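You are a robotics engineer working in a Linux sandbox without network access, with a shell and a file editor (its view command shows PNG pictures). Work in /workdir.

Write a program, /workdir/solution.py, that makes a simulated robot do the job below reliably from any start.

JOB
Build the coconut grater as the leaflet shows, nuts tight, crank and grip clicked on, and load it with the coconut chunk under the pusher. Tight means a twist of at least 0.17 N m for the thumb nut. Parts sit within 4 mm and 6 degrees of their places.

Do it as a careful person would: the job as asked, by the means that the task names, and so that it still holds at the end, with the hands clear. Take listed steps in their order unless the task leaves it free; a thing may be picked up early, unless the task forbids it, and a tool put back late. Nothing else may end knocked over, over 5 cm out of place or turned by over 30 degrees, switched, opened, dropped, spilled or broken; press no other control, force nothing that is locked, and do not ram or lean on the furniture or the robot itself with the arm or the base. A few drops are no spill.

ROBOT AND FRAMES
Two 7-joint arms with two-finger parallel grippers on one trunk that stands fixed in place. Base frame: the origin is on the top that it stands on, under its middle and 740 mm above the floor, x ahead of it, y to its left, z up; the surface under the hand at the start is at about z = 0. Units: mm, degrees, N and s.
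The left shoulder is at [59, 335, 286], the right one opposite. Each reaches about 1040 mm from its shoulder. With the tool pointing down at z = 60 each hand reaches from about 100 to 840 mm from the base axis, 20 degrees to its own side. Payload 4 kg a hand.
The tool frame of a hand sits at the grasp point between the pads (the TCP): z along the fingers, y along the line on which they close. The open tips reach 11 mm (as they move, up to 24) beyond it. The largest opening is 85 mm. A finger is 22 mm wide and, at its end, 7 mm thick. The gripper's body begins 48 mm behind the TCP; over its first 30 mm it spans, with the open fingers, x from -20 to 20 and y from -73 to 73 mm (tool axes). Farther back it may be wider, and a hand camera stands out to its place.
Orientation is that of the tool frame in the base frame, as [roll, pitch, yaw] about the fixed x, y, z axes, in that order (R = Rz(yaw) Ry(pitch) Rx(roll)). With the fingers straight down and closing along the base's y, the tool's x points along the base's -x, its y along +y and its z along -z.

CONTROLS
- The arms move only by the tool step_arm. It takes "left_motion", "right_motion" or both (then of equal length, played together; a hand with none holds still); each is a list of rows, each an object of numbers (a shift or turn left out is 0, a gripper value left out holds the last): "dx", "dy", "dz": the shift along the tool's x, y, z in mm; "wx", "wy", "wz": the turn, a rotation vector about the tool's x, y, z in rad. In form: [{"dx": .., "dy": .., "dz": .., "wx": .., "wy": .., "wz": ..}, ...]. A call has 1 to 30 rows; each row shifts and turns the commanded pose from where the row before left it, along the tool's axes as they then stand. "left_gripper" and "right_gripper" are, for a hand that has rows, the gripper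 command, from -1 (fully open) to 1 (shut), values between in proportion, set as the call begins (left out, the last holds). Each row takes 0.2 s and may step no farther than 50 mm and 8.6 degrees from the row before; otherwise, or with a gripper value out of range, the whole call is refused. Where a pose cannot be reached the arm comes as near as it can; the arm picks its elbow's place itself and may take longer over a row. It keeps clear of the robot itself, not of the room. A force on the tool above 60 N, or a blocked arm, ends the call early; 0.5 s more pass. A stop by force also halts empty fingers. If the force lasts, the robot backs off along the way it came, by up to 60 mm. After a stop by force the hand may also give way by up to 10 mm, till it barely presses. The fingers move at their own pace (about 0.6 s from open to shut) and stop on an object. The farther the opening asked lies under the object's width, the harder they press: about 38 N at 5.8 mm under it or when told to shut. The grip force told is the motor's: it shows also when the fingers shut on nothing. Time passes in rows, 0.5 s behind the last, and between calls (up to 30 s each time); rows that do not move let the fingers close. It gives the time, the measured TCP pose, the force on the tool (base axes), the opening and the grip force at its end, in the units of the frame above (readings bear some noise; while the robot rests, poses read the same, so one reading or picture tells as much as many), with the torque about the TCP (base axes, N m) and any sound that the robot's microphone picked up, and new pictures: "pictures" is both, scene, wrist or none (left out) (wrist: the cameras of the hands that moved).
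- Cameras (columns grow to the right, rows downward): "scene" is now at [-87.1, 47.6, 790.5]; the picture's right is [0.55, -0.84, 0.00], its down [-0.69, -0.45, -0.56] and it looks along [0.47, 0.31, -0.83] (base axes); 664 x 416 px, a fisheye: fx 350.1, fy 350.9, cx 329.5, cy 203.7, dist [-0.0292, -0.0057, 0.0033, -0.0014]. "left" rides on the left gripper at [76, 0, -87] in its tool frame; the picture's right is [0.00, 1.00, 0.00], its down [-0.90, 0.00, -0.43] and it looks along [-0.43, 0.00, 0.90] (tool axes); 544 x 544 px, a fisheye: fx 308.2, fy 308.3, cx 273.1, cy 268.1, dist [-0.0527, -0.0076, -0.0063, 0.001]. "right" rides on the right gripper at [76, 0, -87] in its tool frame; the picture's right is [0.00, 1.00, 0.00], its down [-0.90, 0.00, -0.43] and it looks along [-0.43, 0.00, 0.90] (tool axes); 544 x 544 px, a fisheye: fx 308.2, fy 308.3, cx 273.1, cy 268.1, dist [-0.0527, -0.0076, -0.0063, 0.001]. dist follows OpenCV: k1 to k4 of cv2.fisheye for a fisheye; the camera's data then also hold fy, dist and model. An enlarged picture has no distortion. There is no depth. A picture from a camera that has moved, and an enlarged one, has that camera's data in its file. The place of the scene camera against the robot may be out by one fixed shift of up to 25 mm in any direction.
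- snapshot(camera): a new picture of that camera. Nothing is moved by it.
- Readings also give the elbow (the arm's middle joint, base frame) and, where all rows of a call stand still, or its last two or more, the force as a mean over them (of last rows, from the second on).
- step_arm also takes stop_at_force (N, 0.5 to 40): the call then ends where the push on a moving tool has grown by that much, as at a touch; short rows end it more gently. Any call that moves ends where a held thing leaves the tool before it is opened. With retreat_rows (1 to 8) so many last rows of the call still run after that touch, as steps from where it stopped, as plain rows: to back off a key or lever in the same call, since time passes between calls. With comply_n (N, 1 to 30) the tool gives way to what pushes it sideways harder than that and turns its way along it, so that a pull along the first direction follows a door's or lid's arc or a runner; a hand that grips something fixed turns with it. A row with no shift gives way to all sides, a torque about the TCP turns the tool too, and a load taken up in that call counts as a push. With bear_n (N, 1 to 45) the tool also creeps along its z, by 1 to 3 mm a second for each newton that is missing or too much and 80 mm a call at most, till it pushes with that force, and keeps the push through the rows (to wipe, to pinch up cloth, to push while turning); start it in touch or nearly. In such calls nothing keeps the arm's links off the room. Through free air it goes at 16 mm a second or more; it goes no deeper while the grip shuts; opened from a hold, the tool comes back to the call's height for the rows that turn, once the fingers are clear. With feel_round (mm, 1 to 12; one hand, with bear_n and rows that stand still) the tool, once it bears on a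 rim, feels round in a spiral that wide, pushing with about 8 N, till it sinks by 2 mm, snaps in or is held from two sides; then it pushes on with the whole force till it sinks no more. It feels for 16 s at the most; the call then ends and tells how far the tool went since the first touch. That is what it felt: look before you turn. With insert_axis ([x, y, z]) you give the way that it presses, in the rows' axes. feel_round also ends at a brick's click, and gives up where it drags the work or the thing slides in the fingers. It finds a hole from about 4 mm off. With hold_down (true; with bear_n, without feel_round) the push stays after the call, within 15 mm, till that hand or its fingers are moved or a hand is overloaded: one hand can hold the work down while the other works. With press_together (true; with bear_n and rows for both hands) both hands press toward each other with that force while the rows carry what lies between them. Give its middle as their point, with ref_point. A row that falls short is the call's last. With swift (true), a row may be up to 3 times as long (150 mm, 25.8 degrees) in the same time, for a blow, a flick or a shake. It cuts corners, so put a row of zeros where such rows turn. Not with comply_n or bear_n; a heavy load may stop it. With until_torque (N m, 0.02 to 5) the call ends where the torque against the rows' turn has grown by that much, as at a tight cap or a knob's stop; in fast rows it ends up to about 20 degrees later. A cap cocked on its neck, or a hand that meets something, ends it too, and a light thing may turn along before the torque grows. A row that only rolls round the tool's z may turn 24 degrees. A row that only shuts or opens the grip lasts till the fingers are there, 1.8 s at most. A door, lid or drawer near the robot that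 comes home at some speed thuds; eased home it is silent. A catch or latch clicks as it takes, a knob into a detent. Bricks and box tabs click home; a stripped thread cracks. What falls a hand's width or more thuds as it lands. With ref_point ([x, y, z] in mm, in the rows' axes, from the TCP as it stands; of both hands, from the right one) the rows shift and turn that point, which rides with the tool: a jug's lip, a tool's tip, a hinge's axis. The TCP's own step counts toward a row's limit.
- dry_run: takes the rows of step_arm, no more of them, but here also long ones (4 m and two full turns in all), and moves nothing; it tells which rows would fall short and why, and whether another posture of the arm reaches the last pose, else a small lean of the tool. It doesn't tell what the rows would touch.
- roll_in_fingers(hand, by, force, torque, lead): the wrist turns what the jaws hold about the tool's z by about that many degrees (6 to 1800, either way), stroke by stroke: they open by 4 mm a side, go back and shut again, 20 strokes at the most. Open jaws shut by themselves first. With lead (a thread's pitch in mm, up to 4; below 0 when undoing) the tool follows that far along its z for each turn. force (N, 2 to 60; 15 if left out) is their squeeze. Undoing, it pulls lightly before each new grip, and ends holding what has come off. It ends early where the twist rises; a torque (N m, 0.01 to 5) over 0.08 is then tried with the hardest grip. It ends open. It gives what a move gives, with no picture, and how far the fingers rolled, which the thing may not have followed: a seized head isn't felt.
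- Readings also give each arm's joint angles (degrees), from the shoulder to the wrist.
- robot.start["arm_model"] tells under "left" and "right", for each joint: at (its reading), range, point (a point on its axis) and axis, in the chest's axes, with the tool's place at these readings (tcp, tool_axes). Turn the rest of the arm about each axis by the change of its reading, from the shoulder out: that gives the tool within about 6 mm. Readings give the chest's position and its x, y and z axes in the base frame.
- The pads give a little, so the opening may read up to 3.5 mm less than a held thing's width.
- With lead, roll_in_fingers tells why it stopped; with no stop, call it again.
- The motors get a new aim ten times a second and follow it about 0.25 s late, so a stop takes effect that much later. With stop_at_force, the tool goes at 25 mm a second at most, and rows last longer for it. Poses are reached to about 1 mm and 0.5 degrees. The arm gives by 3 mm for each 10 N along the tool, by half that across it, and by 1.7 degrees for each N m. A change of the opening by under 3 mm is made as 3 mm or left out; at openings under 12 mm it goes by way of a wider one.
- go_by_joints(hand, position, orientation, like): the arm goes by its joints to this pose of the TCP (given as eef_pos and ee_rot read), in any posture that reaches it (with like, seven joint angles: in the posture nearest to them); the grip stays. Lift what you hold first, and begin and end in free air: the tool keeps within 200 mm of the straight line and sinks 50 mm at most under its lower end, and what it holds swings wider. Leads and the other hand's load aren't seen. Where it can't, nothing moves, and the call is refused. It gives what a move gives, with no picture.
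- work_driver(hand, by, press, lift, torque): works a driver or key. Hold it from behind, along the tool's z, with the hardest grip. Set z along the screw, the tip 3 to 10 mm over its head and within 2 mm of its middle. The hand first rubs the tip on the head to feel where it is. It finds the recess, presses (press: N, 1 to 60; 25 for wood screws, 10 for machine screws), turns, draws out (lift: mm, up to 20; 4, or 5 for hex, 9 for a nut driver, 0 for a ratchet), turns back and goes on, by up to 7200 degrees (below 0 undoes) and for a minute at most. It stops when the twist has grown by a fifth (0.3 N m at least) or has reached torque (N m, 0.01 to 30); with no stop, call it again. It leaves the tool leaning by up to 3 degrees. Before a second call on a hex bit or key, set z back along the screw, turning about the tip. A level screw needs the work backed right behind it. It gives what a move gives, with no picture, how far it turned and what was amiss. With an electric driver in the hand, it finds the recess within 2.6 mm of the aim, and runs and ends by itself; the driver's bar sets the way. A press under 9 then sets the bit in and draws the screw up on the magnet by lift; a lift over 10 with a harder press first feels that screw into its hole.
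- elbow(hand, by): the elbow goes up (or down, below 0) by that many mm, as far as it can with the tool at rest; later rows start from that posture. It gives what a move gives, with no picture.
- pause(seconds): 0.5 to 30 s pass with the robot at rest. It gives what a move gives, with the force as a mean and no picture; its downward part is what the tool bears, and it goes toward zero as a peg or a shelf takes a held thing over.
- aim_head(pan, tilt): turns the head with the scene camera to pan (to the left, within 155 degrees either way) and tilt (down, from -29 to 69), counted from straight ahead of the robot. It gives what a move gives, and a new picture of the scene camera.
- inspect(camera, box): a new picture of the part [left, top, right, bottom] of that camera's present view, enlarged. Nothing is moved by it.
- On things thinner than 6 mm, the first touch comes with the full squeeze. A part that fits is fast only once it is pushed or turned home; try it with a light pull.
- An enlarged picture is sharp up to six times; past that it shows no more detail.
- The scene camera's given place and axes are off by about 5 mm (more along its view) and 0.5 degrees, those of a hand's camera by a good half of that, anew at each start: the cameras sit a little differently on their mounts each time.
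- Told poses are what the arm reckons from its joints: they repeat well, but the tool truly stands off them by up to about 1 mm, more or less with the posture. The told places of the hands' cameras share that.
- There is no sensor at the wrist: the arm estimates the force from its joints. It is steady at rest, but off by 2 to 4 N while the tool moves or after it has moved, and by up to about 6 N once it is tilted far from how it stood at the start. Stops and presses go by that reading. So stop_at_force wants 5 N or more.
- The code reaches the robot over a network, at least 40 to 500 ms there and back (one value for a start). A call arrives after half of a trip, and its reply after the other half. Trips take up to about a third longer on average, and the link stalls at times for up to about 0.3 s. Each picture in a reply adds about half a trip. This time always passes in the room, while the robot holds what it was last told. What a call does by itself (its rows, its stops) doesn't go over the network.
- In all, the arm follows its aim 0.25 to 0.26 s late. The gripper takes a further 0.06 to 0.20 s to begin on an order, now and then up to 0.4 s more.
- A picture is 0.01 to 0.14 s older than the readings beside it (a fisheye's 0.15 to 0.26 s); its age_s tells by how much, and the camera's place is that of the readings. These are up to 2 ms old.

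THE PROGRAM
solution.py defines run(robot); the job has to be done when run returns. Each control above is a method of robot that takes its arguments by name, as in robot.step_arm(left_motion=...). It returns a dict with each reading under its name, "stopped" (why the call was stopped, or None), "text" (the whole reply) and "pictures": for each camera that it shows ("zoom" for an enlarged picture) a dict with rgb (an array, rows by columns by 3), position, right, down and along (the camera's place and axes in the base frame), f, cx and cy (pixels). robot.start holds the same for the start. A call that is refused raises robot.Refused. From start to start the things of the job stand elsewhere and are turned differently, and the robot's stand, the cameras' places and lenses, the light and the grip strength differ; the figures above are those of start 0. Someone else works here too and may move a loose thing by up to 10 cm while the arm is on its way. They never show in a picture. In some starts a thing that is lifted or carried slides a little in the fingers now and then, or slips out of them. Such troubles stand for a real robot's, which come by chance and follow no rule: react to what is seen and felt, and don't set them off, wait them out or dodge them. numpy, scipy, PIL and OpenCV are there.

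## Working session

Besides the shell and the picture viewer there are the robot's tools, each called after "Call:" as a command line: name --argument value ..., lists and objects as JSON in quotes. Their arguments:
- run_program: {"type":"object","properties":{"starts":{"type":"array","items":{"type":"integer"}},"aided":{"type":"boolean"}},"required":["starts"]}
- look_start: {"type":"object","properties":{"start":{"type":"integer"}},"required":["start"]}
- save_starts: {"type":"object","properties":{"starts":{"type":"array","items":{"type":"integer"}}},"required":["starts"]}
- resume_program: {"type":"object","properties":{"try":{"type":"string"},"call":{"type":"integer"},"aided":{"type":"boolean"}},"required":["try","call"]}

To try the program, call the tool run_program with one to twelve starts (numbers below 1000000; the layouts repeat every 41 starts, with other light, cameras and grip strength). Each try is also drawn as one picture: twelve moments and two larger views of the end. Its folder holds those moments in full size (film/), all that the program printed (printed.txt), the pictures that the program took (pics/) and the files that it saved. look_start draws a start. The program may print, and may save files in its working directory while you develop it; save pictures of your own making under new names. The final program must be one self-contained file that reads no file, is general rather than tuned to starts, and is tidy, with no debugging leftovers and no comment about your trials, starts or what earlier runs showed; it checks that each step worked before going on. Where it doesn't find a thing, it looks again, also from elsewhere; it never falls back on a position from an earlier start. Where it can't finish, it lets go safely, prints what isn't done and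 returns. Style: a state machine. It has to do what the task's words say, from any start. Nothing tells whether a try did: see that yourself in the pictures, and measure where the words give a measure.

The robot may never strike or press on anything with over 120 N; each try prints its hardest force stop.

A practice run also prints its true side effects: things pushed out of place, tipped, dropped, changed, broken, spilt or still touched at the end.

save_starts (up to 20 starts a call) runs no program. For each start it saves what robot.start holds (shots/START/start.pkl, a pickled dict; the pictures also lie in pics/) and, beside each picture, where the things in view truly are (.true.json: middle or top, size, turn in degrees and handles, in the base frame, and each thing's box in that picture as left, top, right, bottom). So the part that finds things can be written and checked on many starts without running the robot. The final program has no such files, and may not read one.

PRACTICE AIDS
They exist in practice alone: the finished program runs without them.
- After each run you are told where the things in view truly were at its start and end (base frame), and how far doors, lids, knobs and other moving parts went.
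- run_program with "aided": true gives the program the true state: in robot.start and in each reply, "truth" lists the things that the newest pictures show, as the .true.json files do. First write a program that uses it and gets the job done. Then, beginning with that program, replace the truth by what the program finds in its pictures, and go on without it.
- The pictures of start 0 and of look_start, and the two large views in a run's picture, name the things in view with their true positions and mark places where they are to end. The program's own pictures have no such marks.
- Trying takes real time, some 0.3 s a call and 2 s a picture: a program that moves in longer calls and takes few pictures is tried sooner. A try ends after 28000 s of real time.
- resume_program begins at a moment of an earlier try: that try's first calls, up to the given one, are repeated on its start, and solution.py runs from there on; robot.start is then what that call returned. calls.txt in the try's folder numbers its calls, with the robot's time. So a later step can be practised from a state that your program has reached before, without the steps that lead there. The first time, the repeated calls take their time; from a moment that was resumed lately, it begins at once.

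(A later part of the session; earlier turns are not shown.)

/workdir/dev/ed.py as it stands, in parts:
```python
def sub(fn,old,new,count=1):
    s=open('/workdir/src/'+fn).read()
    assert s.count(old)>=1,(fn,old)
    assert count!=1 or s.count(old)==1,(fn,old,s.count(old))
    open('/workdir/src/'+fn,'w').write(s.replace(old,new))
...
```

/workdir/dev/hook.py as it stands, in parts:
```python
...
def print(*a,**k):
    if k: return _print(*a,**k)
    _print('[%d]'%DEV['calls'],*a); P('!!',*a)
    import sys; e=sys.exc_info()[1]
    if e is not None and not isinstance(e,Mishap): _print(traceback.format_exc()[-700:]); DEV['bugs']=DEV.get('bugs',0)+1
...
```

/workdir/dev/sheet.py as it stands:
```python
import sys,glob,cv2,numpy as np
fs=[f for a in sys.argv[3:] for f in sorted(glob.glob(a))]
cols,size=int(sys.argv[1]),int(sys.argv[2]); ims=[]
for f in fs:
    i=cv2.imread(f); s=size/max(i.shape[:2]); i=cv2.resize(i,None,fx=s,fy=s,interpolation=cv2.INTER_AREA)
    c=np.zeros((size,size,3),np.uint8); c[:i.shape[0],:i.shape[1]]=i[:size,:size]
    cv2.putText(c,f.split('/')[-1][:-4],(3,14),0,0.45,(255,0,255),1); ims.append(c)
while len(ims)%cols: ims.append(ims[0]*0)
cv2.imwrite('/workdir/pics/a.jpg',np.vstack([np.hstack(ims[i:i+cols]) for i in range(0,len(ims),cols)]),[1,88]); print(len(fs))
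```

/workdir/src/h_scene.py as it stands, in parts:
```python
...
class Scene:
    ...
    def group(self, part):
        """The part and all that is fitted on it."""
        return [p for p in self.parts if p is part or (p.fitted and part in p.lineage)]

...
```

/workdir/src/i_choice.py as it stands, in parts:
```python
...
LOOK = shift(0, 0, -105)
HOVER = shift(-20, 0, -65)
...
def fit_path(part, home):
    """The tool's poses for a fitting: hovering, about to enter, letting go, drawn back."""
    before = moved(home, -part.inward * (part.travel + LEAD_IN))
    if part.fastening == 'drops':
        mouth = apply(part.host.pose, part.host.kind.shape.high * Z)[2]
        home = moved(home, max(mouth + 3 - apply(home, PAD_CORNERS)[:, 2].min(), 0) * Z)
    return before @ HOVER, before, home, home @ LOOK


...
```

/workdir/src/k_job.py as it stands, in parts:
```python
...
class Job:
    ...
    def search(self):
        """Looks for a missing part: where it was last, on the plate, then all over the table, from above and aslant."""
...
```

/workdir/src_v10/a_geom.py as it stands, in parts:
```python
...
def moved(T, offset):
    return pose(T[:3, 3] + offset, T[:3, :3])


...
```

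```bash
cd /workdir; python3 dev/sheet.py 3 450 'runs/048_start16/L06[149]*' 'runs/048_start16/L073*' 'runs/048_start7/L068*' 'runs/048_start7/L071*'; grep -h "pinPEG" runs/048_start*/log.txt | awk '{print}' | sed 's/  */ /g' | cut -c1-110 | awk 'NR%1==0' | head -40
```

```text
6
[160 419s] locate pinPEG 1.00 d[ 0.2 0. -0. ] r[0. 0. 0.1] err[ 0.9 -2.5 -0. ] y-178.0 t0 #71
[162 422s] locate pinPEG 0.96 d[-0.1 -0. -0. ] r[ 0.1 0. -0.1] err[ 0.6 -1.5 -0.1] y-166.0 t1 #73
[208 520s] locate pinPEG 0.80 d[ 0. 0. -0.] r[-0.1 -0.1 0.1] err[-2.7 1.1 -0.5] y61.0 t0 #88
[212 532s] locate pinPEG 0.99 d[-0. -0.2 -0. ] r[-0. 0.1 -0.2] err[ 1.6 1.5 -0.1] y-91.0 t0 #90
[131 340s] locate pinPEG 1.00 d[-0. -0. 0.] r[0.1 0. 0. ] err[-0.2 1.9 -0.9] y4.0 t0 #62
[135 349s] locate pinPEG 0.88 d[-0.1 -0. -0.5] r[-0. 1.9 -0. ] err[ 2.5 -0.5 -2.9] y-90.0 t3 #64
[140 355s] locate pinPEG 0.58 d[0.1 0.1 0.6] r[-0. -2.2 0.1] err[ 3.7 0.4 -3.5] y-90.0 t7 #68
[145 365s] locate pinPEG 0.65 d[0. 0. 0.2] r[-0. -0.9 -0. ] err[ 3.5 -0.6 -5.6] y-90.0 t8 #70
[153 376s] locate pinPEG 0.64 d[ 0.1 -0. 0.4] r[-0. -1.4 0.1] err[ 2.8 -0.5 -3.4] y-90.0 t7 #75
[158 395s] locate pinPEG 0.98 d[-0.1 0. 0.2] r[-0.4 0.4 -0.1] err[-1.8 -2.1 -2.4] y135.0 t3 #77
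[181 438s] locate pinPEG 0.91 d[-0.1 0.1 0. ] r[-0.1 0. 0.1] err[-0.9 -0.6 -0.6] y135.0 t0 #82
[184 446s] locate pinPEG 0.91 d[0. 0.2 0. ] r[ 0. -0.1 0.1] err[ 0.7 -0.1 0.2] y-90.0 t2 #84
[145 396s] locate pinPEG 0.70 d[ 0.1 0. -0.1] r[ 0.3 -0. -0.1] err[-0.5 -1.3 -1.2] y180.0 t0 #67
[148 403s] locate pinPEG 0.94 d[-0. -0. -0.] r[ 0. 0. -0.2] err[ 1.2 -1.2 -0.6] y-93.0 t0 #69
[192 463s] locate pinPEG 0.96 d[0. 0.1 0. ] r[-0. -0. -0.1] err[ 2.6 0. -0.1] y-111.0 t0 #90
[195 472s] locate pinPEG 1.00 d[ 0. -0. 0.] r[-0. 0. -0.] err[-0.5 -1.9 -0.4] y135.0 t1 #92
[147 440s] locate pinPEG 0.98 d[-0. 0.1 0. ] r[-0. -0. 0.] err[ 2.4 0.9 -0.8] y-80.0 t0 #69
[152 452s] locate pinPEG 0.99 d[ 0. -0.3 0.1] r[-0. 0.2 0.2] err[-3. 0. -1.9] y97.0 t1 #71
[142 380s] locate pinPEG 1.00 d[-0.3 0.2 0.1] r[-0.3 0.2 -0.2] err[-1.7 -2.3 0. ] y147.0 t0 #61
[145 386s] locate pinPEG 0.94 d[ 0. 0. -0.] r[ 0. 0. -0.1] err[ 2.7 -1.5 -0.8] y-92.0 t0 #63
[140 408s] locate pinPEG 1.00 d[ 0. -0. 0.1] r[-0.2 0.3 -0.2] err[-1.3 -1.7 -1.1] y125.0 t0 #65
[145 425s] locate pinPEG 0.92 d[ 0. 0.1 -0. ] r[ 0. 0.1 -0.1] err[ 1.1 -1. -0.3] y-99.0 t0 #67
[195 474s] locate pinPEG 0.57 d[-0. -0. 0.] r[ 0.1 0. -0.1] err[-0.8 1.2 -0.1] y45.0 t0 #86
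[199 485s] locate pinPEG 1.00 d[ 0. -0.1 0. ] r[-0. -0.1 -0.1] err[2.1 0.1 0.6] y-88.0 t1 #88
[136 355s] locate pinPEG 0.99 d[-0. 0.1 -0. ] r[-0. -0. -0.] err[-0.7 0.3 0.1] y109.0 t0 #66
[140 367s] locate pinPEG 1.00 d[-0. -0.1 0.6] r[-0.1 -2.1 -0.2] err[ 1.5 -0.4 -0.6] y-93.0 t5 #68
[148 376s] locate pinPEG 1.00 d[-0. -0.1 -0.3] r[0.1 1. 0. ] err[ 0.7 0.2 -1.5] y-93.0 t4 #73
[150 378s] locate pinPEG 0.97 d[-0. -0.4 0.4] r[-0.1 -1.7 -0.2] err[ 0.4 -0.3 0.6] y-93.0 t4 #75
[155 384s] locate pinPEG 1.00 d[-0. -0. -0.1] r[0. 0.3 0.1] err[ 0.2 -0.4 -0. ] y-93.0 t1 #79
[159 398s] locate pinPEG 1.00 d[ 0. 0.1 -0. ] r[-0. -0.1 -0.1] err[-0.1 0.1 0.1] y89.0 t3 #81
[196 469s] locate pinPEG 1.00 d[-0. -0.1 0. ] r[-0. 0.2 0.1] err[-2. 0.3 -1.5] y87.0 t0 #91
[200 481s] locate pinPEG 0.98 d[-0. 0.1 -0. ] r[ 0. 0.2 -0. ] err[ 0.1 -0.4 -1.7] y-93.0 t0 #93
[155 386s] locate pinPEG 1.00 d[-0. 0. 0.1] r[-0.2 0.2 -0.2] err[-1. -0.1 -0.9] y145.0 t0 #70
[159 399s] locate pinPEG 1.00 d[ 0. -0.2 0.4] r[-0. -1.8 -0.3] err[ 0.5 0.3 -0.9] y-90.0 t4 #72
[167 412s] locate pinPEG 1.00 d[-0. -0.5 0.2] r[-0. -0.8 -0.2] err[ 0.6 0.1 -0.8] y-91.0 t3 #77
[172 429s] locate pinPEG 1.00 d[ 0. -0. 0.] r[-0.1 0.1 -0.1] err[-0. -0.1 -0.3] y135.0 t1 #79
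[192 465s] locate pinPEG 0.95 d[-0.1 0.1 -0. ] r[ 0. -0. -0.1] err[-2.1 -0.8 -0.2] y135.0 t0 #84
[195 472s] locate pinPEG 0.96 d[ 0. -0.1 0.2] r[-0. -0.9 -0.2] err[ 1.7 -0.8 -0.8] y-91.0 t0 #86
```

View /workdir/pics/a.jpg

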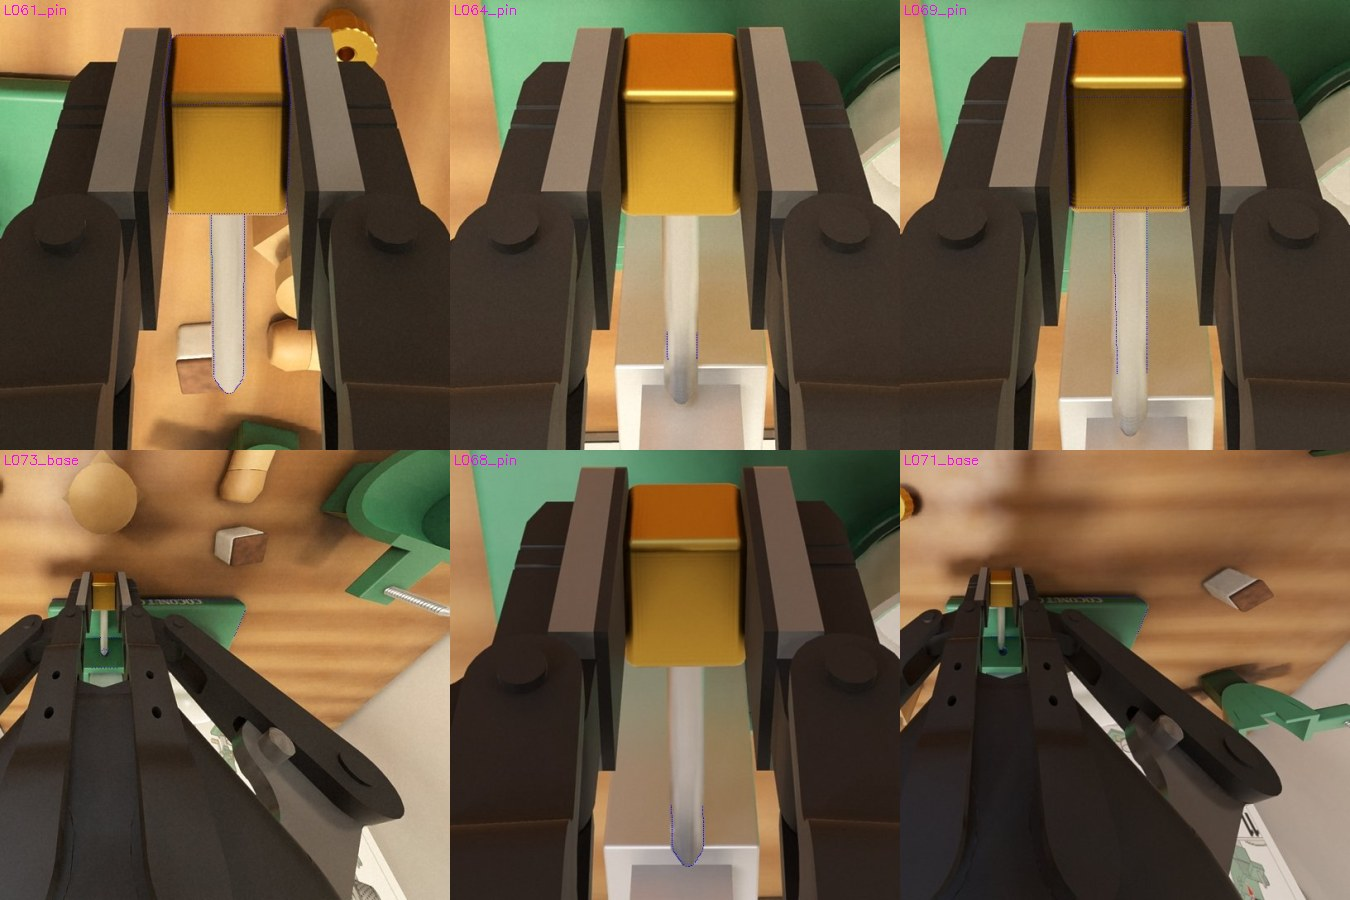

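```bash
cd /workdir; cat > /tmp/ed4.py <<'EOF'
exec(open('/workdir/dev/ed.py').read())
sub('i_choice.py','''    return before @ HOVER, before, home, home @ LOOK
''','''    hover = before @ HOVER
    return moved(hover, -part.inward * max((hover - before)[:3, 3] @ part.inward, 0)), before, home, home @ LOOK
''')
EOF
python3 /tmp/ed4.py; dev/lg.sh 48 12 110 133 170 | tail -22; echo; dev/lg.sh 48 19 255 269 170 | tail -19; echo;  dev/lg.sh 48 17 555 612 170 | grep -v "step\| go " | tail -62
```

```text
[111 340s] CHOOSE 
[111 340s] APPROACH post 
[116 357s] GRASP post right 3.0 [-0.11, 0.23, -0.97]
[118 359s] locate post 0.91 d[-0.5 1.1 0.5] r[ 0. 0. -1.] err[-2.4 0.8 -0.2] y115.0 t0 #59
[120 361s] locate post 0.92 d[ 0.5 -0.5 -0. ] r[ 0. 0. -0.1] err[-1.9 0.3 -0.2] y115.0 t0 #60
[121 364s] step right 9 {'t_force': 10} [166.0, 249.8, 89.0] F [0.2, -1.5, -2.1] w 41.8 0.0 
[122 366s] step right 3 {'gripper': 1.0} [166.0, 249.5, 88.7] F [0.1, -1.7, -2.9] w 28.1 32.9 
[122 366s] LIFT post 
[124 370s] CARRY post 
[125 370s] locate post 0.88 d[-2.6 1.1 0.9] r[ 1.3 0.3 -0.1] err[-2. 0.6 0.6] y114.0 t1 #61
[126 373s] ALIGN post right 0.6 [-0.0, 0.24, -0.97]
[127 373s] locate post 0.93 d[ 0.2 -2.4 0.4] r[-1.4 -0.3 -0. ] err[-1.9 0.4 0.3] y88.0 t1 #62
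[128 373s] locate base 0.88 d[-2.4 2.7 -0.1] r[ 0. -0. 0.5] err[-1.8 1.1 -0.4] y-91.0 t0 #63
[129 373s] locate base 0.92 d[ 0. 0.2 -0. ] r[0.2 0.1 0. ] err[-1.7 1.2 -0.4] y-91.0 t0 #64
[129 373s] INSERT post 
[130 376s] lag [0.3 0.3 0. ] 0.5 0.3 deg
[131 376s] locate base 0.94 d[0.5 0.2 0.4] r[ 0. -0. -0.1] err[-1.2 1.4 -0. ] y-91.0 t0 #65
[132 379s] lag [ 0.9 0.1 -0. ] -32.1 0.3 deg
[132 379s] step right 18 {'t_force': 8} [427.4, 64.7, 131.2] F [0.7, -1.1, -3.4] w 28.1 32.5 ['stop7 force
[132 379s] !! insert: the post stopped 28 mm short of its seat
[132 379s] RECOVER post 
[133 381s] step right 3 {'t_force': 25} [425.3, 64.6, 143.3] F [0.3, -3.0, -3.8] w 28.1 32.9 

[255 650s] step right 3 {'gripper': 1.0} [91.6, 130.9, 34.5] F [-0.9, -2.3, 1.7] w 24.6 32.9 
[255 650s] LIFT thumb nut 
[257 655s] CARRY thumb nut 
[258 655s] locate nut 0.95 d[ 0.5 -1. -0.6] r[-0.5 0.5 0. ] err[ 2. -1. -0.5] y93.0 t1 #110
[260 660s] ALIGN thumb nut right 0.7 [0.01, 0.0, -1.0]
[261 660s] locate nut 0.99 d[0.2 0.6 0.4] r[-0.3 -0. -0.1] err[ 1.7 -1.7 -1.2] y70.0 t1 #111
[262 660s] locate base 0.82 d[ 1.4 1. -0.1] r[ 0. 0. -0.1] err[ 1.1 -2.4 -0.1] y97.0 t0 #112
[264 663s] locate group 0.73 d[0.3 0.1 0.1] r[-0.4 -0.1 -0.3] #113
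[264 663s] locate group 0.78 d[ 0.4 -0.2 0.1] r[-0.1 -0.2 0. ] #114
[264 663s] locate cradle 0.81 d[-0. -0.1 -0. ] r[ 0. -0. 0.] err[ 1.3 -2.1 -0. ] y97.0 t0 #115
[265 663s] locate cradlePEG 0.96 d[-0.1 -0.1 0. ] r[0. 0. 0.] err[ 1.2 -2.2 0. ] y97.0 t0 #116
[266 666s] INSERT thumb nut 
[267 669s] lag [-0.5 0. -0. ] -0.0 0.4 deg
[268 672s] lag [ 0.2 0.8 -0. ] -12.4 0.5 deg
[268 672s] step right 15 {'t_force': 8} [296.3, 86.6, 202.0] F [-0.1, -0.6, -0.8] w 24.6 33.2 ['stop10 force
[268 672s] !! insert: the thumb nut stopped 8 mm short of its seat
[268 672s] RECOVER thumb nut 
[269 673s] step right 3 {'t_force': 25} [295.5, 85.0, 215.1] F [0.4, -1.7, -1.1] w 24.6 33.0 

[555 1207s] STEADY crank grip 
[558 1212s] locate base 0.93 d[ 0.1 -0.3 -0.1] r[ 0. -0. -0.] err[ 0.3 -0. -1. ] y-93.0 t0 #153
[562 1220s] ALIGN crank grip right 0.9 [-0.1, 0.5, -0.86]
[563 1220s] locate grip 0.84 d[-0.3 -0.6 -0.1] r[ 0.1 0.2 -0.1] err[-0.5 0.2 -0.6] y178.0 t90 #154
[565 1222s] locate group 0.63 d[0. 0. 0.] r[-0.1 0.1 0.2] #155
[565 1222s] locate group 0.68 d[ 0.1 0.1 -0. ] r[ 0.2 0.3 -0.1] #156
[565 1222s] locate group 0.67 d[ 0.2 0.2 -0.1] r[ 0.3 -0. 0.5] #157
[565 1222s] swing True -8.8 -25:32 -9:68 -9:68 8:36 17:25 err[ 0.4 0. -1.5] y177.0 t90 #158
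[565 1222s] locate crank 0.73 d[-0.2 0.2 0.1] r[ 0.3 -0.4 -0.2] err[ 0.3 -0. -1.8] y177.0 t90 #159
[565 1222s] locate crank 0.74 d[-0.1 0. 0.1] r[ 0. -0.1 -0. ] err[ 0.3 0. -1.7] y177.0 t90 #160
[566 1222s] locate crankPEG 0.71 d[0. 0.4 0.1] r[-0. -0. -0.] err[ 0.3 0.4 -1.7] y177.0 t90 #161
[567 1226s] INSERT crank grip 
[568 1227s] lag [-0.1 0. 0.3] -0.3 0.7 deg
[569 1230s] lag [ 0.1 -0. 1. ] -21.3 0.5 deg
[569 1230s] !! insert: the crank grip stopped 17 mm short of its seat
[569 1230s] RECOVER crank grip 
[574 1242s] CARRY crank grip 
[575 1242s] locate grip 0.85 d[-0.1 -0.2 0.2] r[ 0. 0.2 -0.1] err[-0.8 0.1 -0.4] y179.0 t90 #162
[576 1247s] STEADY crank grip 
[579 1252s] locate base 0.94 d[-0.3 0.2 -0.1] r[-0. 0. 0.] err[-0. 0.2 -1. ] y-93.0 t0 #163
[583 1260s] ALIGN crank grip right 0.3 [-0.11, 0.5, -0.86]
[584 1260s] locate grip 0.85 d[ 0. 0. -0.1] r[0. 0.2 0. ] err[-0.8 0. -0.2] y179.0 t90 #164
[586 1262s] locate group 0.58 d[-0. 0. 0.1] r[-0. 0.1 0.1] #165
[586 1262s] locate group 0.74 d[0.2 0.2 0.1] r[0.3 0.4 0.6] #166
[586 1262s] locate group 0.56 d[-0.2 -0.2 -0. ] r[-0. 0. -0.5] #167
[586 1262s] swing True -6.0 -23:48 -6:66 -6:65 8:37 31:34 err[-0.2 1.4 -2.1] y177.0 t90 #168
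[586 1262s] locate crank 0.75 d[-0.6 0.2 0.3] r[0.1 0. 0. ] err[-1.2 2.4 -1.5] y177.0 t90 #169
[586 1262s] locate crank 0.75 d[-0.1 0. 0.1] r[ 0. -0.1 0. ] err[-1.3 2.4 -1.4] y177.0 t90 #170
[587 1262s] locate crankPEG 0.73 d[-0.1 -1.3 -0.3] r[-0. -0.5 -0. ] err[-1.1 1.1 -1.8] y177.0 t90 #171
[588 1265s] INSERT crank grip 
[589 1267s] lag [-0.9 0. -2.2] -1.1 0.4 deg
[590 1269s] lag [-0.7 0. -2.2] -23.7 0.3 deg
[590 1269s] !! insert: the crank grip stopped 20 mm short of its seat
[590 1269s] RECOVER crank grip 
[595 1282s] CARRY crank grip 
[596 1282s] locate grip 0.86 d[ 0.2 -0.3 0. ] r[0.1 0.2 0.1] err[ 0.1 0. -0.8] y179.0 t90 #172
[598 1287s] STEADY crank grip 
[601 1293s] locate base 0.94 d[ 0.3 0. -0.1] r[-0. -0. 0.] err[ 0.3 0.3 -1.1] y-93.0 t0 #173
[605 1301s] ALIGN crank grip right 0.3 [-0.06, 0.5, -0.86]
[606 1301s] locate grip 0.85 d[ 0.1 -0.1 0.1] r[ 0.1 0.2 -0.1] err[-0.4 -0.5 -0.5] y178.0 t90 #174
[608 1303s] locate group 0.54 d[-0.1 0.1 0.1] r[-0.2 -0. -0.3] #175
[608 1303s] locate group 0.45 d[ 0.4 -0.2 -0.1] r[0.4 0.4 2.6] #176
[608 1303s] locate group 0.51 d[ 0.1 0. -0. ] r[ 0. -0. 0.3] #177
[608 1303s] swing True -5.7 -23:37 -6:51 -6:53 4:34 27:30 err[ 1. -0.4 -1.9] y177.0 t90 #178
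[608 1303s] locate crank 0.53 d[-0.2 0.2 0.1] r[ 0.1 0.1 -0.1] err[ 0.9 -0.6 -2. ] y177.0 t90 #179
[608 1303s] locate crank 0.57 d[-0.1 0. 0. ] r[ 0. -0.1 -0. ] err[ 0.8 -0.6 -2. ] y177.0 t90 #180
[609 1303s] locate crankPEG 0.71 d[-0. 0.7 0.3] r[-0. -0.1 -0. ] err[ 0.8 0.1 -1.7] y177.0 t90 #181
[610 1306s] INSERT crank grip 
[611 1308s] lag [-0.6 -0. 0.4] -0.5 0.2 deg
[612 1312s] lag [ 0.2 0. -0.7] -4.0 0.2 deg
[612 1312s] CLICK crank grip 
```

```bash
cd /workdir; python3 - <<'EOF'
import re,glob,numpy as np
rows={}
for f in sorted(glob.glob('runs/04[58]_start*/log.txt')):
    cur=None
    for l in open(f):
        m=re.search(r'\] INSERT (.*?) *$',l)
        if m: cur=[]; rows.setdefault(m.group(1),[]).append(cur); continue
        m=re.search(r'lag \[(.*?)\] (\S+) (\S+) deg',l)
        if m and cur is not None: cur.append([float(x) for x in m.group(1).split()]+[float(m.group(2)),float(m.group(3))])
for k,v in rows.items():
    v=[r for r in v if len(r)>=2]
    if not v: continue
    a=np.array([r[0] for r in v]); b=np.array([r[1] for r in v])
    print('%-14s n%2d before rms %.2f max %.1f | end rms %.2f | diff rms %.2f | ang %.2f'%(k,len(v),np.sqrt((a[:,:3]**2).sum(1).mean()),np.linalg.norm(a[:,:3],axis=1).max(),np.sqrt((b[:,:3]**2).sum(1).mean()),np.sqrt(((a-b)[:,:3]**2).sum(1).mean()),a[:,4].mean()))
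for k in ('coconut chunk','crank grip','lock pin'):
    print(k)
    for r in rows[k]:
        if len(r)>=2: print('  ',r[0],r[1])
EOF
```

```text
catch bowl     n22 before rms 0.59 max 1.1 | end rms 0.68 | diff rms 0.55 | ang 0.28
post           n22 before rms 0.67 max 1.0 | end rms 0.55 | diff rms 0.62 | ang 0.24
lock pin       n36 before rms 0.84 max 2.6 | end rms 1.23 | diff rms 0.99 | ang 0.34
drum cradle    n20 before rms 0.64 max 1.3 | end rms 0.60 | diff rms 0.67 | ang 0.29
grater drum    n20 before rms 0.60 max 1.0 | end rms 0.72 | diff rms 0.85 | ang 0.32
feed hood      n24 before rms 0.59 max 0.9 | end rms 0.75 | diff rms 0.81 | ang 0.33
thumb nut      n38 before rms 0.69 max 1.4 | end rms 0.98 | diff rms 0.86 | ang 0.29
crank          n18 before rms 0.66 max 1.3 | end rms 0.83 | diff rms 0.90 | ang 0.28
crank grip     n37 before rms 0.70 max 2.4 | end rms 1.22 | diff rms 1.11 | ang 0.33
coconut chunk  n14 before rms 0.74 max 1.1 | end rms 0.58 | diff rms 0.63 | ang 0.34
pusher         n11 before rms 0.62 max 1.2 | end rms 0.67 | diff rms 0.58 | ang 0.25
coconut chunk
   [-0.6, 0.9, 0.0, -0.3, 0.5] [-0.8, 0.5, -0.0, 0.1, 0.5]
   [0.5, -0.2, -0.0, -0.5, 0.4] [0.6, 0.4, -0.0, -0.3, 0.4]
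   [0.2, -0.6, -0.0, 0.8, 0.3] [-0.1, 0.3, 0.0, -1.0, 0.2]
   [-0.6, -0.3, -0.0, 0.7, 0.4] [-0.7, 0.1, -0.0, 0.2, 0.4]
   [0.9, -0.3, 0.0, 0.1, 0.2] [0.1, 0.6, -0.0, 0.0, 0.2]
   [0.4, 0.1, 0.0, 0.4, 0.2] [0.7, 0.0, 0.0, 0.4, 0.3]
   [0.4, -0.9, 0.0, 0.5, 0.3] [0.3, -0.6, 0.0, 0.6, 0.3]
   [-0.7, -0.5, 0.0, 0.3, 0.4] [-0.2, -0.5, 0.0, -0.1, 0.4]
   [0.2, -0.6, 0.0, 0.6, 0.4] [0.1, 0.3, -0.0, 0.6, 0.4]
   [1.0, -0.4, 0.0, -0.5, 0.3] [0.5, -0.2, 0.0, -0.3, 0.3]
   [0.6, 0.3, 0.0, 0.6, 0.2] [0.2, 0.1, 0.0, 0.2, 0.2]
   [0.1, -0.1, 0.0, -0.1, 0.2] [-0.2, -0.3, -0.0, -0.4, 0.2]
   [0.3, 0.5, 0.0, -0.4, 0.5] [0.0, 0.7, -0.0, -0.4, 0.5]
   [-0.3, 0.4, -0.0, 0.5, 0.4] [0.1, -0.2, 0.0, 0.6, 0.4]
crank grip
   [0.3, 0.1, -0.3, -0.7, 0.2] [0.7, 0.1, 1.4, -22.1, 0.4]
   [-0.4, -0.1, -0.1, -0.4, 0.3] [1.0, 0.2, 1.3, -3.5, 0.1]
   [-0.2, -0.0, 0.1, -0.0, 0.3] [1.0, 0.2, -0.1, -3.7, 0.3]
   [0.2, 0.1, -0.3, -0.1, 0.3] [0.9, 0.2, -0.5, -13.3, 0.3]
   [-0.8, -0.2, 0.2, -0.8, 0.4] [-0.2, -0.0, -0.9, -11.3, 0.5]
   [0.3, -0.0, 0.5, -0.1, 0.2] [0.6, 0.0, 0.4, -6.3, 0.2]
   [0.0, 0.0, 0.0, 0.1, 0.3] [0.8, -0.0, 0.1, -3.1, 0.2]
   [0.4, 0.6, 0.8, -0.7, 0.3] [0.2, 0.3, 1.8, -3.7, 0.6]
   [0.1, 0.0, 0.0, 0.4, 0.2] [0.5, 0.0, 1.2, -22.9, 0.4]
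   [-0.1, -0.0, -0.7, -0.5, 0.4] [0.6, 0.1, -0.9, -23.2, 0.4]
   [0.1, 0.0, 0.0, 0.6, 0.3] [0.7, 0.1, 0.0, -23.3, 0.4]
   [-1.2, -0.1, -0.5, 0.8, 0.3] [-0.4, -0.0, -1.0, -23.8, 0.3]
   [0.3, 0.0, -0.0, 0.1, 0.2] [1.3, 0.1, 0.3, -22.4, 0.3]
   [-0.1, -0.0, -0.2, -0.5, 0.1] [-0.1, 0.0, 0.6, -2.3, 0.2]
   [0.1, 0.0, 0.2, -0.6, 0.5] [0.7, 0.1, 1.5, -22.4, 0.5]
   [0.1, 0.0, -0.1, 0.2, 0.3] [0.6, 0.1, 1.0, -1.7, 0.3]
   [0.0, 0.0, 0.4, 0.4, 0.2] [0.2, 0.0, 1.0, -0.6, 0.3]
   [0.0, 0.0, 0.5, 0.2, 0.4] [0.0, 0.0, 0.7, -1.6, 0.4]
   [-0.0, -0.0, -0.3, -0.5, 0.4] [0.3, 0.1, 1.8, -20.1, 0.3]
   [-0.1, 0.0, 0.4, -0.2, 0.4] [-0.2, 0.0, 0.7, -0.9, 0.2]
   [0.3, 0.0, -0.3, -0.3, 0.3] [0.7, 0.0, -0.6, -22.8, 0.3]
   [0.9, 0.1, 0.4, -0.2, 0.4] [1.5, 0.1, 1.0, -22.4, 0.4]
   [0.3, 0.0, -0.8, -0.9, 0.4] [0.9, 0.1, 0.7, -22.4, 0.6]
   [-0.2, -0.0, -0.1, -0.5, 0.3] [-0.2, -0.0, -0.2, -23.6, 0.6]
   [-0.3, -0.0, 0.6, -0.5, 0.4] [0.2, 0.0, 1.5, -1.2, 0.3]
   [0.1, 0.0, 0.9, -0.9, 0.2] [0.5, 0.0, 0.3, -1.0, 0.2]
   [0.2, 0.0, 0.3, -0.7, 0.3] [1.0, 0.1, 1.9, -3.0, 0.3]
   [-0.1, 0.4, 0.5, 0.1, 0.3] [-0.0, 0.0, -0.5, -1.6, 0.4]
   [-0.5, 0.0, -0.0, 0.1, 0.5] [0.8, -0.0, 1.2, -4.2, 0.5]
   [-0.1, 0.0, 0.3, -0.3, 0.7] [0.1, -0.0, 1.0, -21.3, 0.5]
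   [-0.9, 0.0, -2.2, -1.1, 0.4] [-0.7, 0.0, -2.2, -23.7, 0.3]
   [-0.6, -0.0, 0.4, -0.5, 0.2] [0.2, 0.0, -0.7, -4.0, 0.2]
   [-0.8, 0.1, 0.5, 0.3, 0.4] [-1.0, 0.2, -0.4, -2.5, 0.5]
   [-0.5, -0.0, -0.4, 0.3, 0.3] [0.0, 0.0, 0.4, -21.5, 0.2]
   [0.2, -0.0, -0.1, 0.5, 0.3] [0.6, 0.0, 0.2, -3.1, 0.2]
   [-0.5, 0.0, -0.3, -0.1, 0.3] [0.6, -0.0, 0.1, -2.8, 0.3]
   [-0.1, -0.0, 0.5, 0.2, 0.4] [0.4, -0.0, 1.3, -3.2, 0.3]
lock pin
   [0.2, -0.9, -0.8, 0.2, 0.3] [0.1, -0.3, -0.9, -52.7, 0.4]
   [-0.1, 0.4, 0.3, -0.5, 0.3] [-0.3, 1.5, 1.6, -4.0, 0.2]
   [-0.0, -0.1, -0.1, 0.3, 0.2] [0.0, 0.4, 1.4, -3.1, 0.4]
   [-0.0, -0.3, 0.5, 0.0, 0.3] [-0.0, -0.0, 1.0, -3.9, 0.4]
   [0.6, -0.4, -0.3, 1.2, 0.1] [0.7, -0.5, 0.3, -58.4, 0.3]
   [0.2, -0.1, 0.7, 0.1, 0.3] [0.6, -0.4, 2.0, -9.9, 0.3]
   [0.7, -0.5, 0.3, -0.5, 0.5] [0.8, -0.6, 0.1, -58.7, 0.4]
   [0.1, -0.0, -0.0, 0.8, 0.1] [0.1, -0.1, 0.1, -58.7, 0.2]
   [-0.9, 0.6, -2.4, -0.7, 0.6] [-0.9, 0.6, -3.0, -52.2, 0.9]
   [-0.6, 0.4, -0.1, -0.3, 0.4] [-0.2, 0.1, 1.1, -8.5, 0.4]
   [0.0, -0.7, -0.4, -0.3, 0.3] [0.1, -0.9, -0.9, -52.4, 0.8]
   [-0.0, 0.3, 0.7, 0.2, 0.4] [-0.0, 0.1, 0.5, -4.5, 0.5]
   [0.0, 0.2, -0.5, 0.1, 0.4] [0.0, 1.1, 1.0, -2.7, 0.4]
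   [-0.0, -0.1, 0.4, -0.2, 0.1] [-0.0, -0.0, 1.2, -3.9, 0.2]
   [-0.0, -0.8, 0.3, 0.1, 0.5] [0.0, 1.1, 0.3, -7.5, 0.5]
   [-0.0, -0.4, -0.0, -0.2, 0.4] [0.0, 0.1, 0.5, -49.0, 0.4]
   [-0.0, -0.6, -0.1, -0.4, 0.5] [0.0, -0.0, 1.4, -2.7, 0.4]
   [0.0, -0.5, 0.0, -0.1, 0.4] [-0.0, 0.3, 1.0, -3.7, 0.4]
   [-0.0, 0.4, -1.3, -0.3, 0.2] [0.0, -0.3, -1.1, -14.4, 0.9]
   [0.0, -0.1, -0.4, -0.6, 0.5] [-0.0, 1.1, -0.1, -54.7, 0.4]
   [-0.0, 0.2, 0.4, -0.3, 0.4] [-0.0, 0.7, 0.4, -53.8, 0.4]
   [0.0, 1.0, 0.4, -0.2, 0.4] [-0.0, 0.9, 0.4, -53.8, 0.4]
   [0.0, 0.5, -0.1, 0.3, 0.2] [0.0, 0.9, 1.6, -4.4, 0.3]
   [-0.2, -0.0, -0.3, -0.2, 0.6] [-0.0, -0.0, -0.7, -5.9, 0.4]
   [-0.0, -0.1, 0.2, -0.2, 0.1] [-0.0, -0.2, -0.0, -6.3, 0.4]
   [0.0, -0.1, 1.3, 0.6, 0.2] [0.0, 0.2, 0.6, -52.3, 0.7]
   [0.0, -0.5, -0.3, 0.3, 0.4] [-0.0, 0.3, -0.3, -7.9, 0.2]
   [-0.0, -0.5, 0.4, -0.3, 0.5] [-0.0, -0.6, -0.6, -2.8, 0.5]
   [-0.0, 0.0, 0.1, -1.2, 0.4] [0.1, -0.6, 0.3, -5.4, 0.7]
   [-0.0, -1.0, -0.8, -0.1, 0.3] [-0.0, -0.4, -1.4, -5.8, 0.2]
   [0.0, 0.2, -0.1, -0.1, 0.5] [-0.0, -0.2, -0.2, -6.8, 0.3]
   [0.0, -0.5, 0.2, -0.0, 0.3] [0.0, -0.4, -0.8, -3.5, 0.4]
   [-0.0, -0.8, -0.3, 0.6, 0.4] [-0.0, -0.1, -0.7, -54.6, 0.4]
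   [0.0, 0.5, -0.2, -0.4, 0.5] [0.0, 0.3, -1.2, -5.8, 0.9]
   [0.0, 0.4, -1.2, -0.8, 0.2] [0.0, 0.6, -1.6, -14.6, 1.1]
   [-0.0, -0.2, -0.1, 0.6, 0.2] [-0.0, 0.4, -0.3, -6.3, 0.2]
```

```bash
cd /workdir; for s in 8 6 1 4 7 12 17; do echo "== $s"; grep -h "audit" runs/048_start$s/log.txt | cut -c1-420 | sed 's/.*nut/nut/' ; sed -n '/CLICK crank grip/,$p' runs/048_start$s/log.txt | grep "swing\|TURN_CRANK\|t_force': 35" | sed 's/  */ /g' | cut -c1-120 | head -8; done
```

```text
== 8
nut[-1,1,1] y35 t0 crank[-2,0,0] y-107 t90 grip[-2,-1,1] y88 t91 chunk[-1,0,1] y-7 t1 pusher[1,2,1] y90 t1
[646 1317s] swing True 0.1 -20:15 -20:14 0:81 2:41 23:31 err[-0.3 0.5 0.8] y161.0 t91 #193
== 6
nut[0,1,1] y-106 t0 crank[1,-1,0] y-109 t90 grip[1,-2,1] y88 t90 chunk[5,3,1] y0 t1 pusher[2,2,1] y-91 t1
[650 1360s] step right 7 {'t_force': 35} [487.6, 60.0, 96.4] F [-3.4, 1.4, -0.7] w 20.1 43.8 
[659 1376s] swing True 0.6 -26:21 -11:16 1:69 15:33 15:34 err[-0.5 0.8 0.3] y149.0 t91 #195
== 1
nut[0,1,1] y97 t0 crank[1,1,0] y-104 t90 grip[1,0,1] y-87 t90 chunk[2,2,0] y-179 t2 pusher[1,-1,1] y0 t2
[582 1211s] step left 7 {'t_force': 35} [305.0, 37.4, 98.5] F [-1.0, 4.1, -6.2] w 19.9 38.6 
[591 1226s] swing True -0.2 -19:29 -16:28 -0:76 5:23 22:26 err[ 1.1 0.4 -1.1] y43.0 t91 #171
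== 4
nut[0,1,1] y64 t0 crank[0,-1,0] y-92 t90 grip[0,-4,1] y89 t90 chunk[0,2,0] y-90 t2 pusher[-1,1,1] y-180 t2
[606 1432s] step right 7 {'t_force': 35} [366.1, -13.3, 96.1] F [0.6, -1.0, -2.8] w 21.3 43.9 
[615 1448s] swing True -0.4 -25:16 -20:17 -0:53 18:34 18:34 err[-1.9 1.2 -0.1] y163.0 t91 #168
== 7
nut[-1,1,1] y-67 t0 crank[2,3,0] y110 t90 grip[2,3,1] y90 t90 chunk[-3,-4,0] y-90 t1 pusher[1,1,1] y-179 t1
[669 1332s] swing True -0.2 -16:31 -15:31 -0:76 16:40 19:38 err[-0.6 0.5 -1.1] y83.0 t91 #200
== 12
nut[0,1,1] y68 t0 crank[-1,2,0] y98 t90 grip[-1,2,1] y90 t90 chunk[-3,-3,0] y-89 t2 pusher[-1,2,1] y90 t2
[624 1357s] step right 7 {'t_force': 35} [432.5, -4.4, 94.2] F [0.9, 3.6, 0.5] w 20.2 32.5 
[633 1374s] swing True 0.5 20:31 20:31 1:77 -4:18 -20:15 err[-1.4 1.8 1.8] y36.0 t90 #182
== 17
nut[-1,1,1] y-65 t0 crank[-1,3,1] y95 t90 grip[-1,4,2] y-89 t90 chunk[-2,-3,0] y0 t2 pusher[1,-1,1] y-180 t2
[620 1323s] step right 7 {'t_force': 35} [415.5, 94.3, 96.6] F [-0.6, 1.1, -1.8] w 20.6 42.5 
[629 1338s] swing True 1.3 21:32 21:30 1:85 -19:31 -21:35 err[-0.9 -0.1 0.9] y13.0 t90 #185
```

```bash
cd /workdir && wc -l src/*.py && ls dev | head -100
```

```text
    95 src/a_geom.py
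   154 src/b_shapes.py
   267 src/c_parts.py
   212 src/d_view.py
   152 src/e_room.py
   183 src/f_arm.py
   187 src/g_plan.py
   232 src/h2_survey.py
   218 src/h_scene.py
   364 src/i_choice.py
   168 src/j_body.py
   571 src/k_job.py
  2803 total
base.py
build.py
common.py
crankviews.pkl
dims.pkl
dims.py
dims2.pkl
e1.py
e10.py
e11.py
e12.py
e13.py
e14.py
e15.py
e16.py
e17.py
e2.py
e20.py
e21.py
e22.py
e23.py
e24.py
e25.py
e26.py
e3.py
e4.py
e5.py
e6.py
e7.py
e8.py
e9.py
ed.py
fake.py
fit2.py
fitdims.py
fitfinger.py
hook.py
k_job_old.txt
kin.py
layouts.py
lg.sh
load.py
load2.py
models.py
ortho.py
sheet.py
states.py
t1.py
t10.py
t11.py
t12.py
t13.py
t14.py
t15.py
t16.py
t17.py
t18.py
t19.py
t2.py
t20.py
t21.py
t22.py
t23.py
t24.py
t25.py
t26.py
t27.py
t28.py
t3.py
t30.py
t31.py
t32.py
t33.py
t34.py
t35.py
t36.py
t37.py
t38.py
t39.py
t4.py
t40.py
t41.py
t42.py
t43.py
t44.py
t45.py
t46.py
t47.py
t48.py
t5.py
t50.py
t51.py
t52.py
t6.py
t7.py
t8.py
t9.py
truth.py
util.py
```

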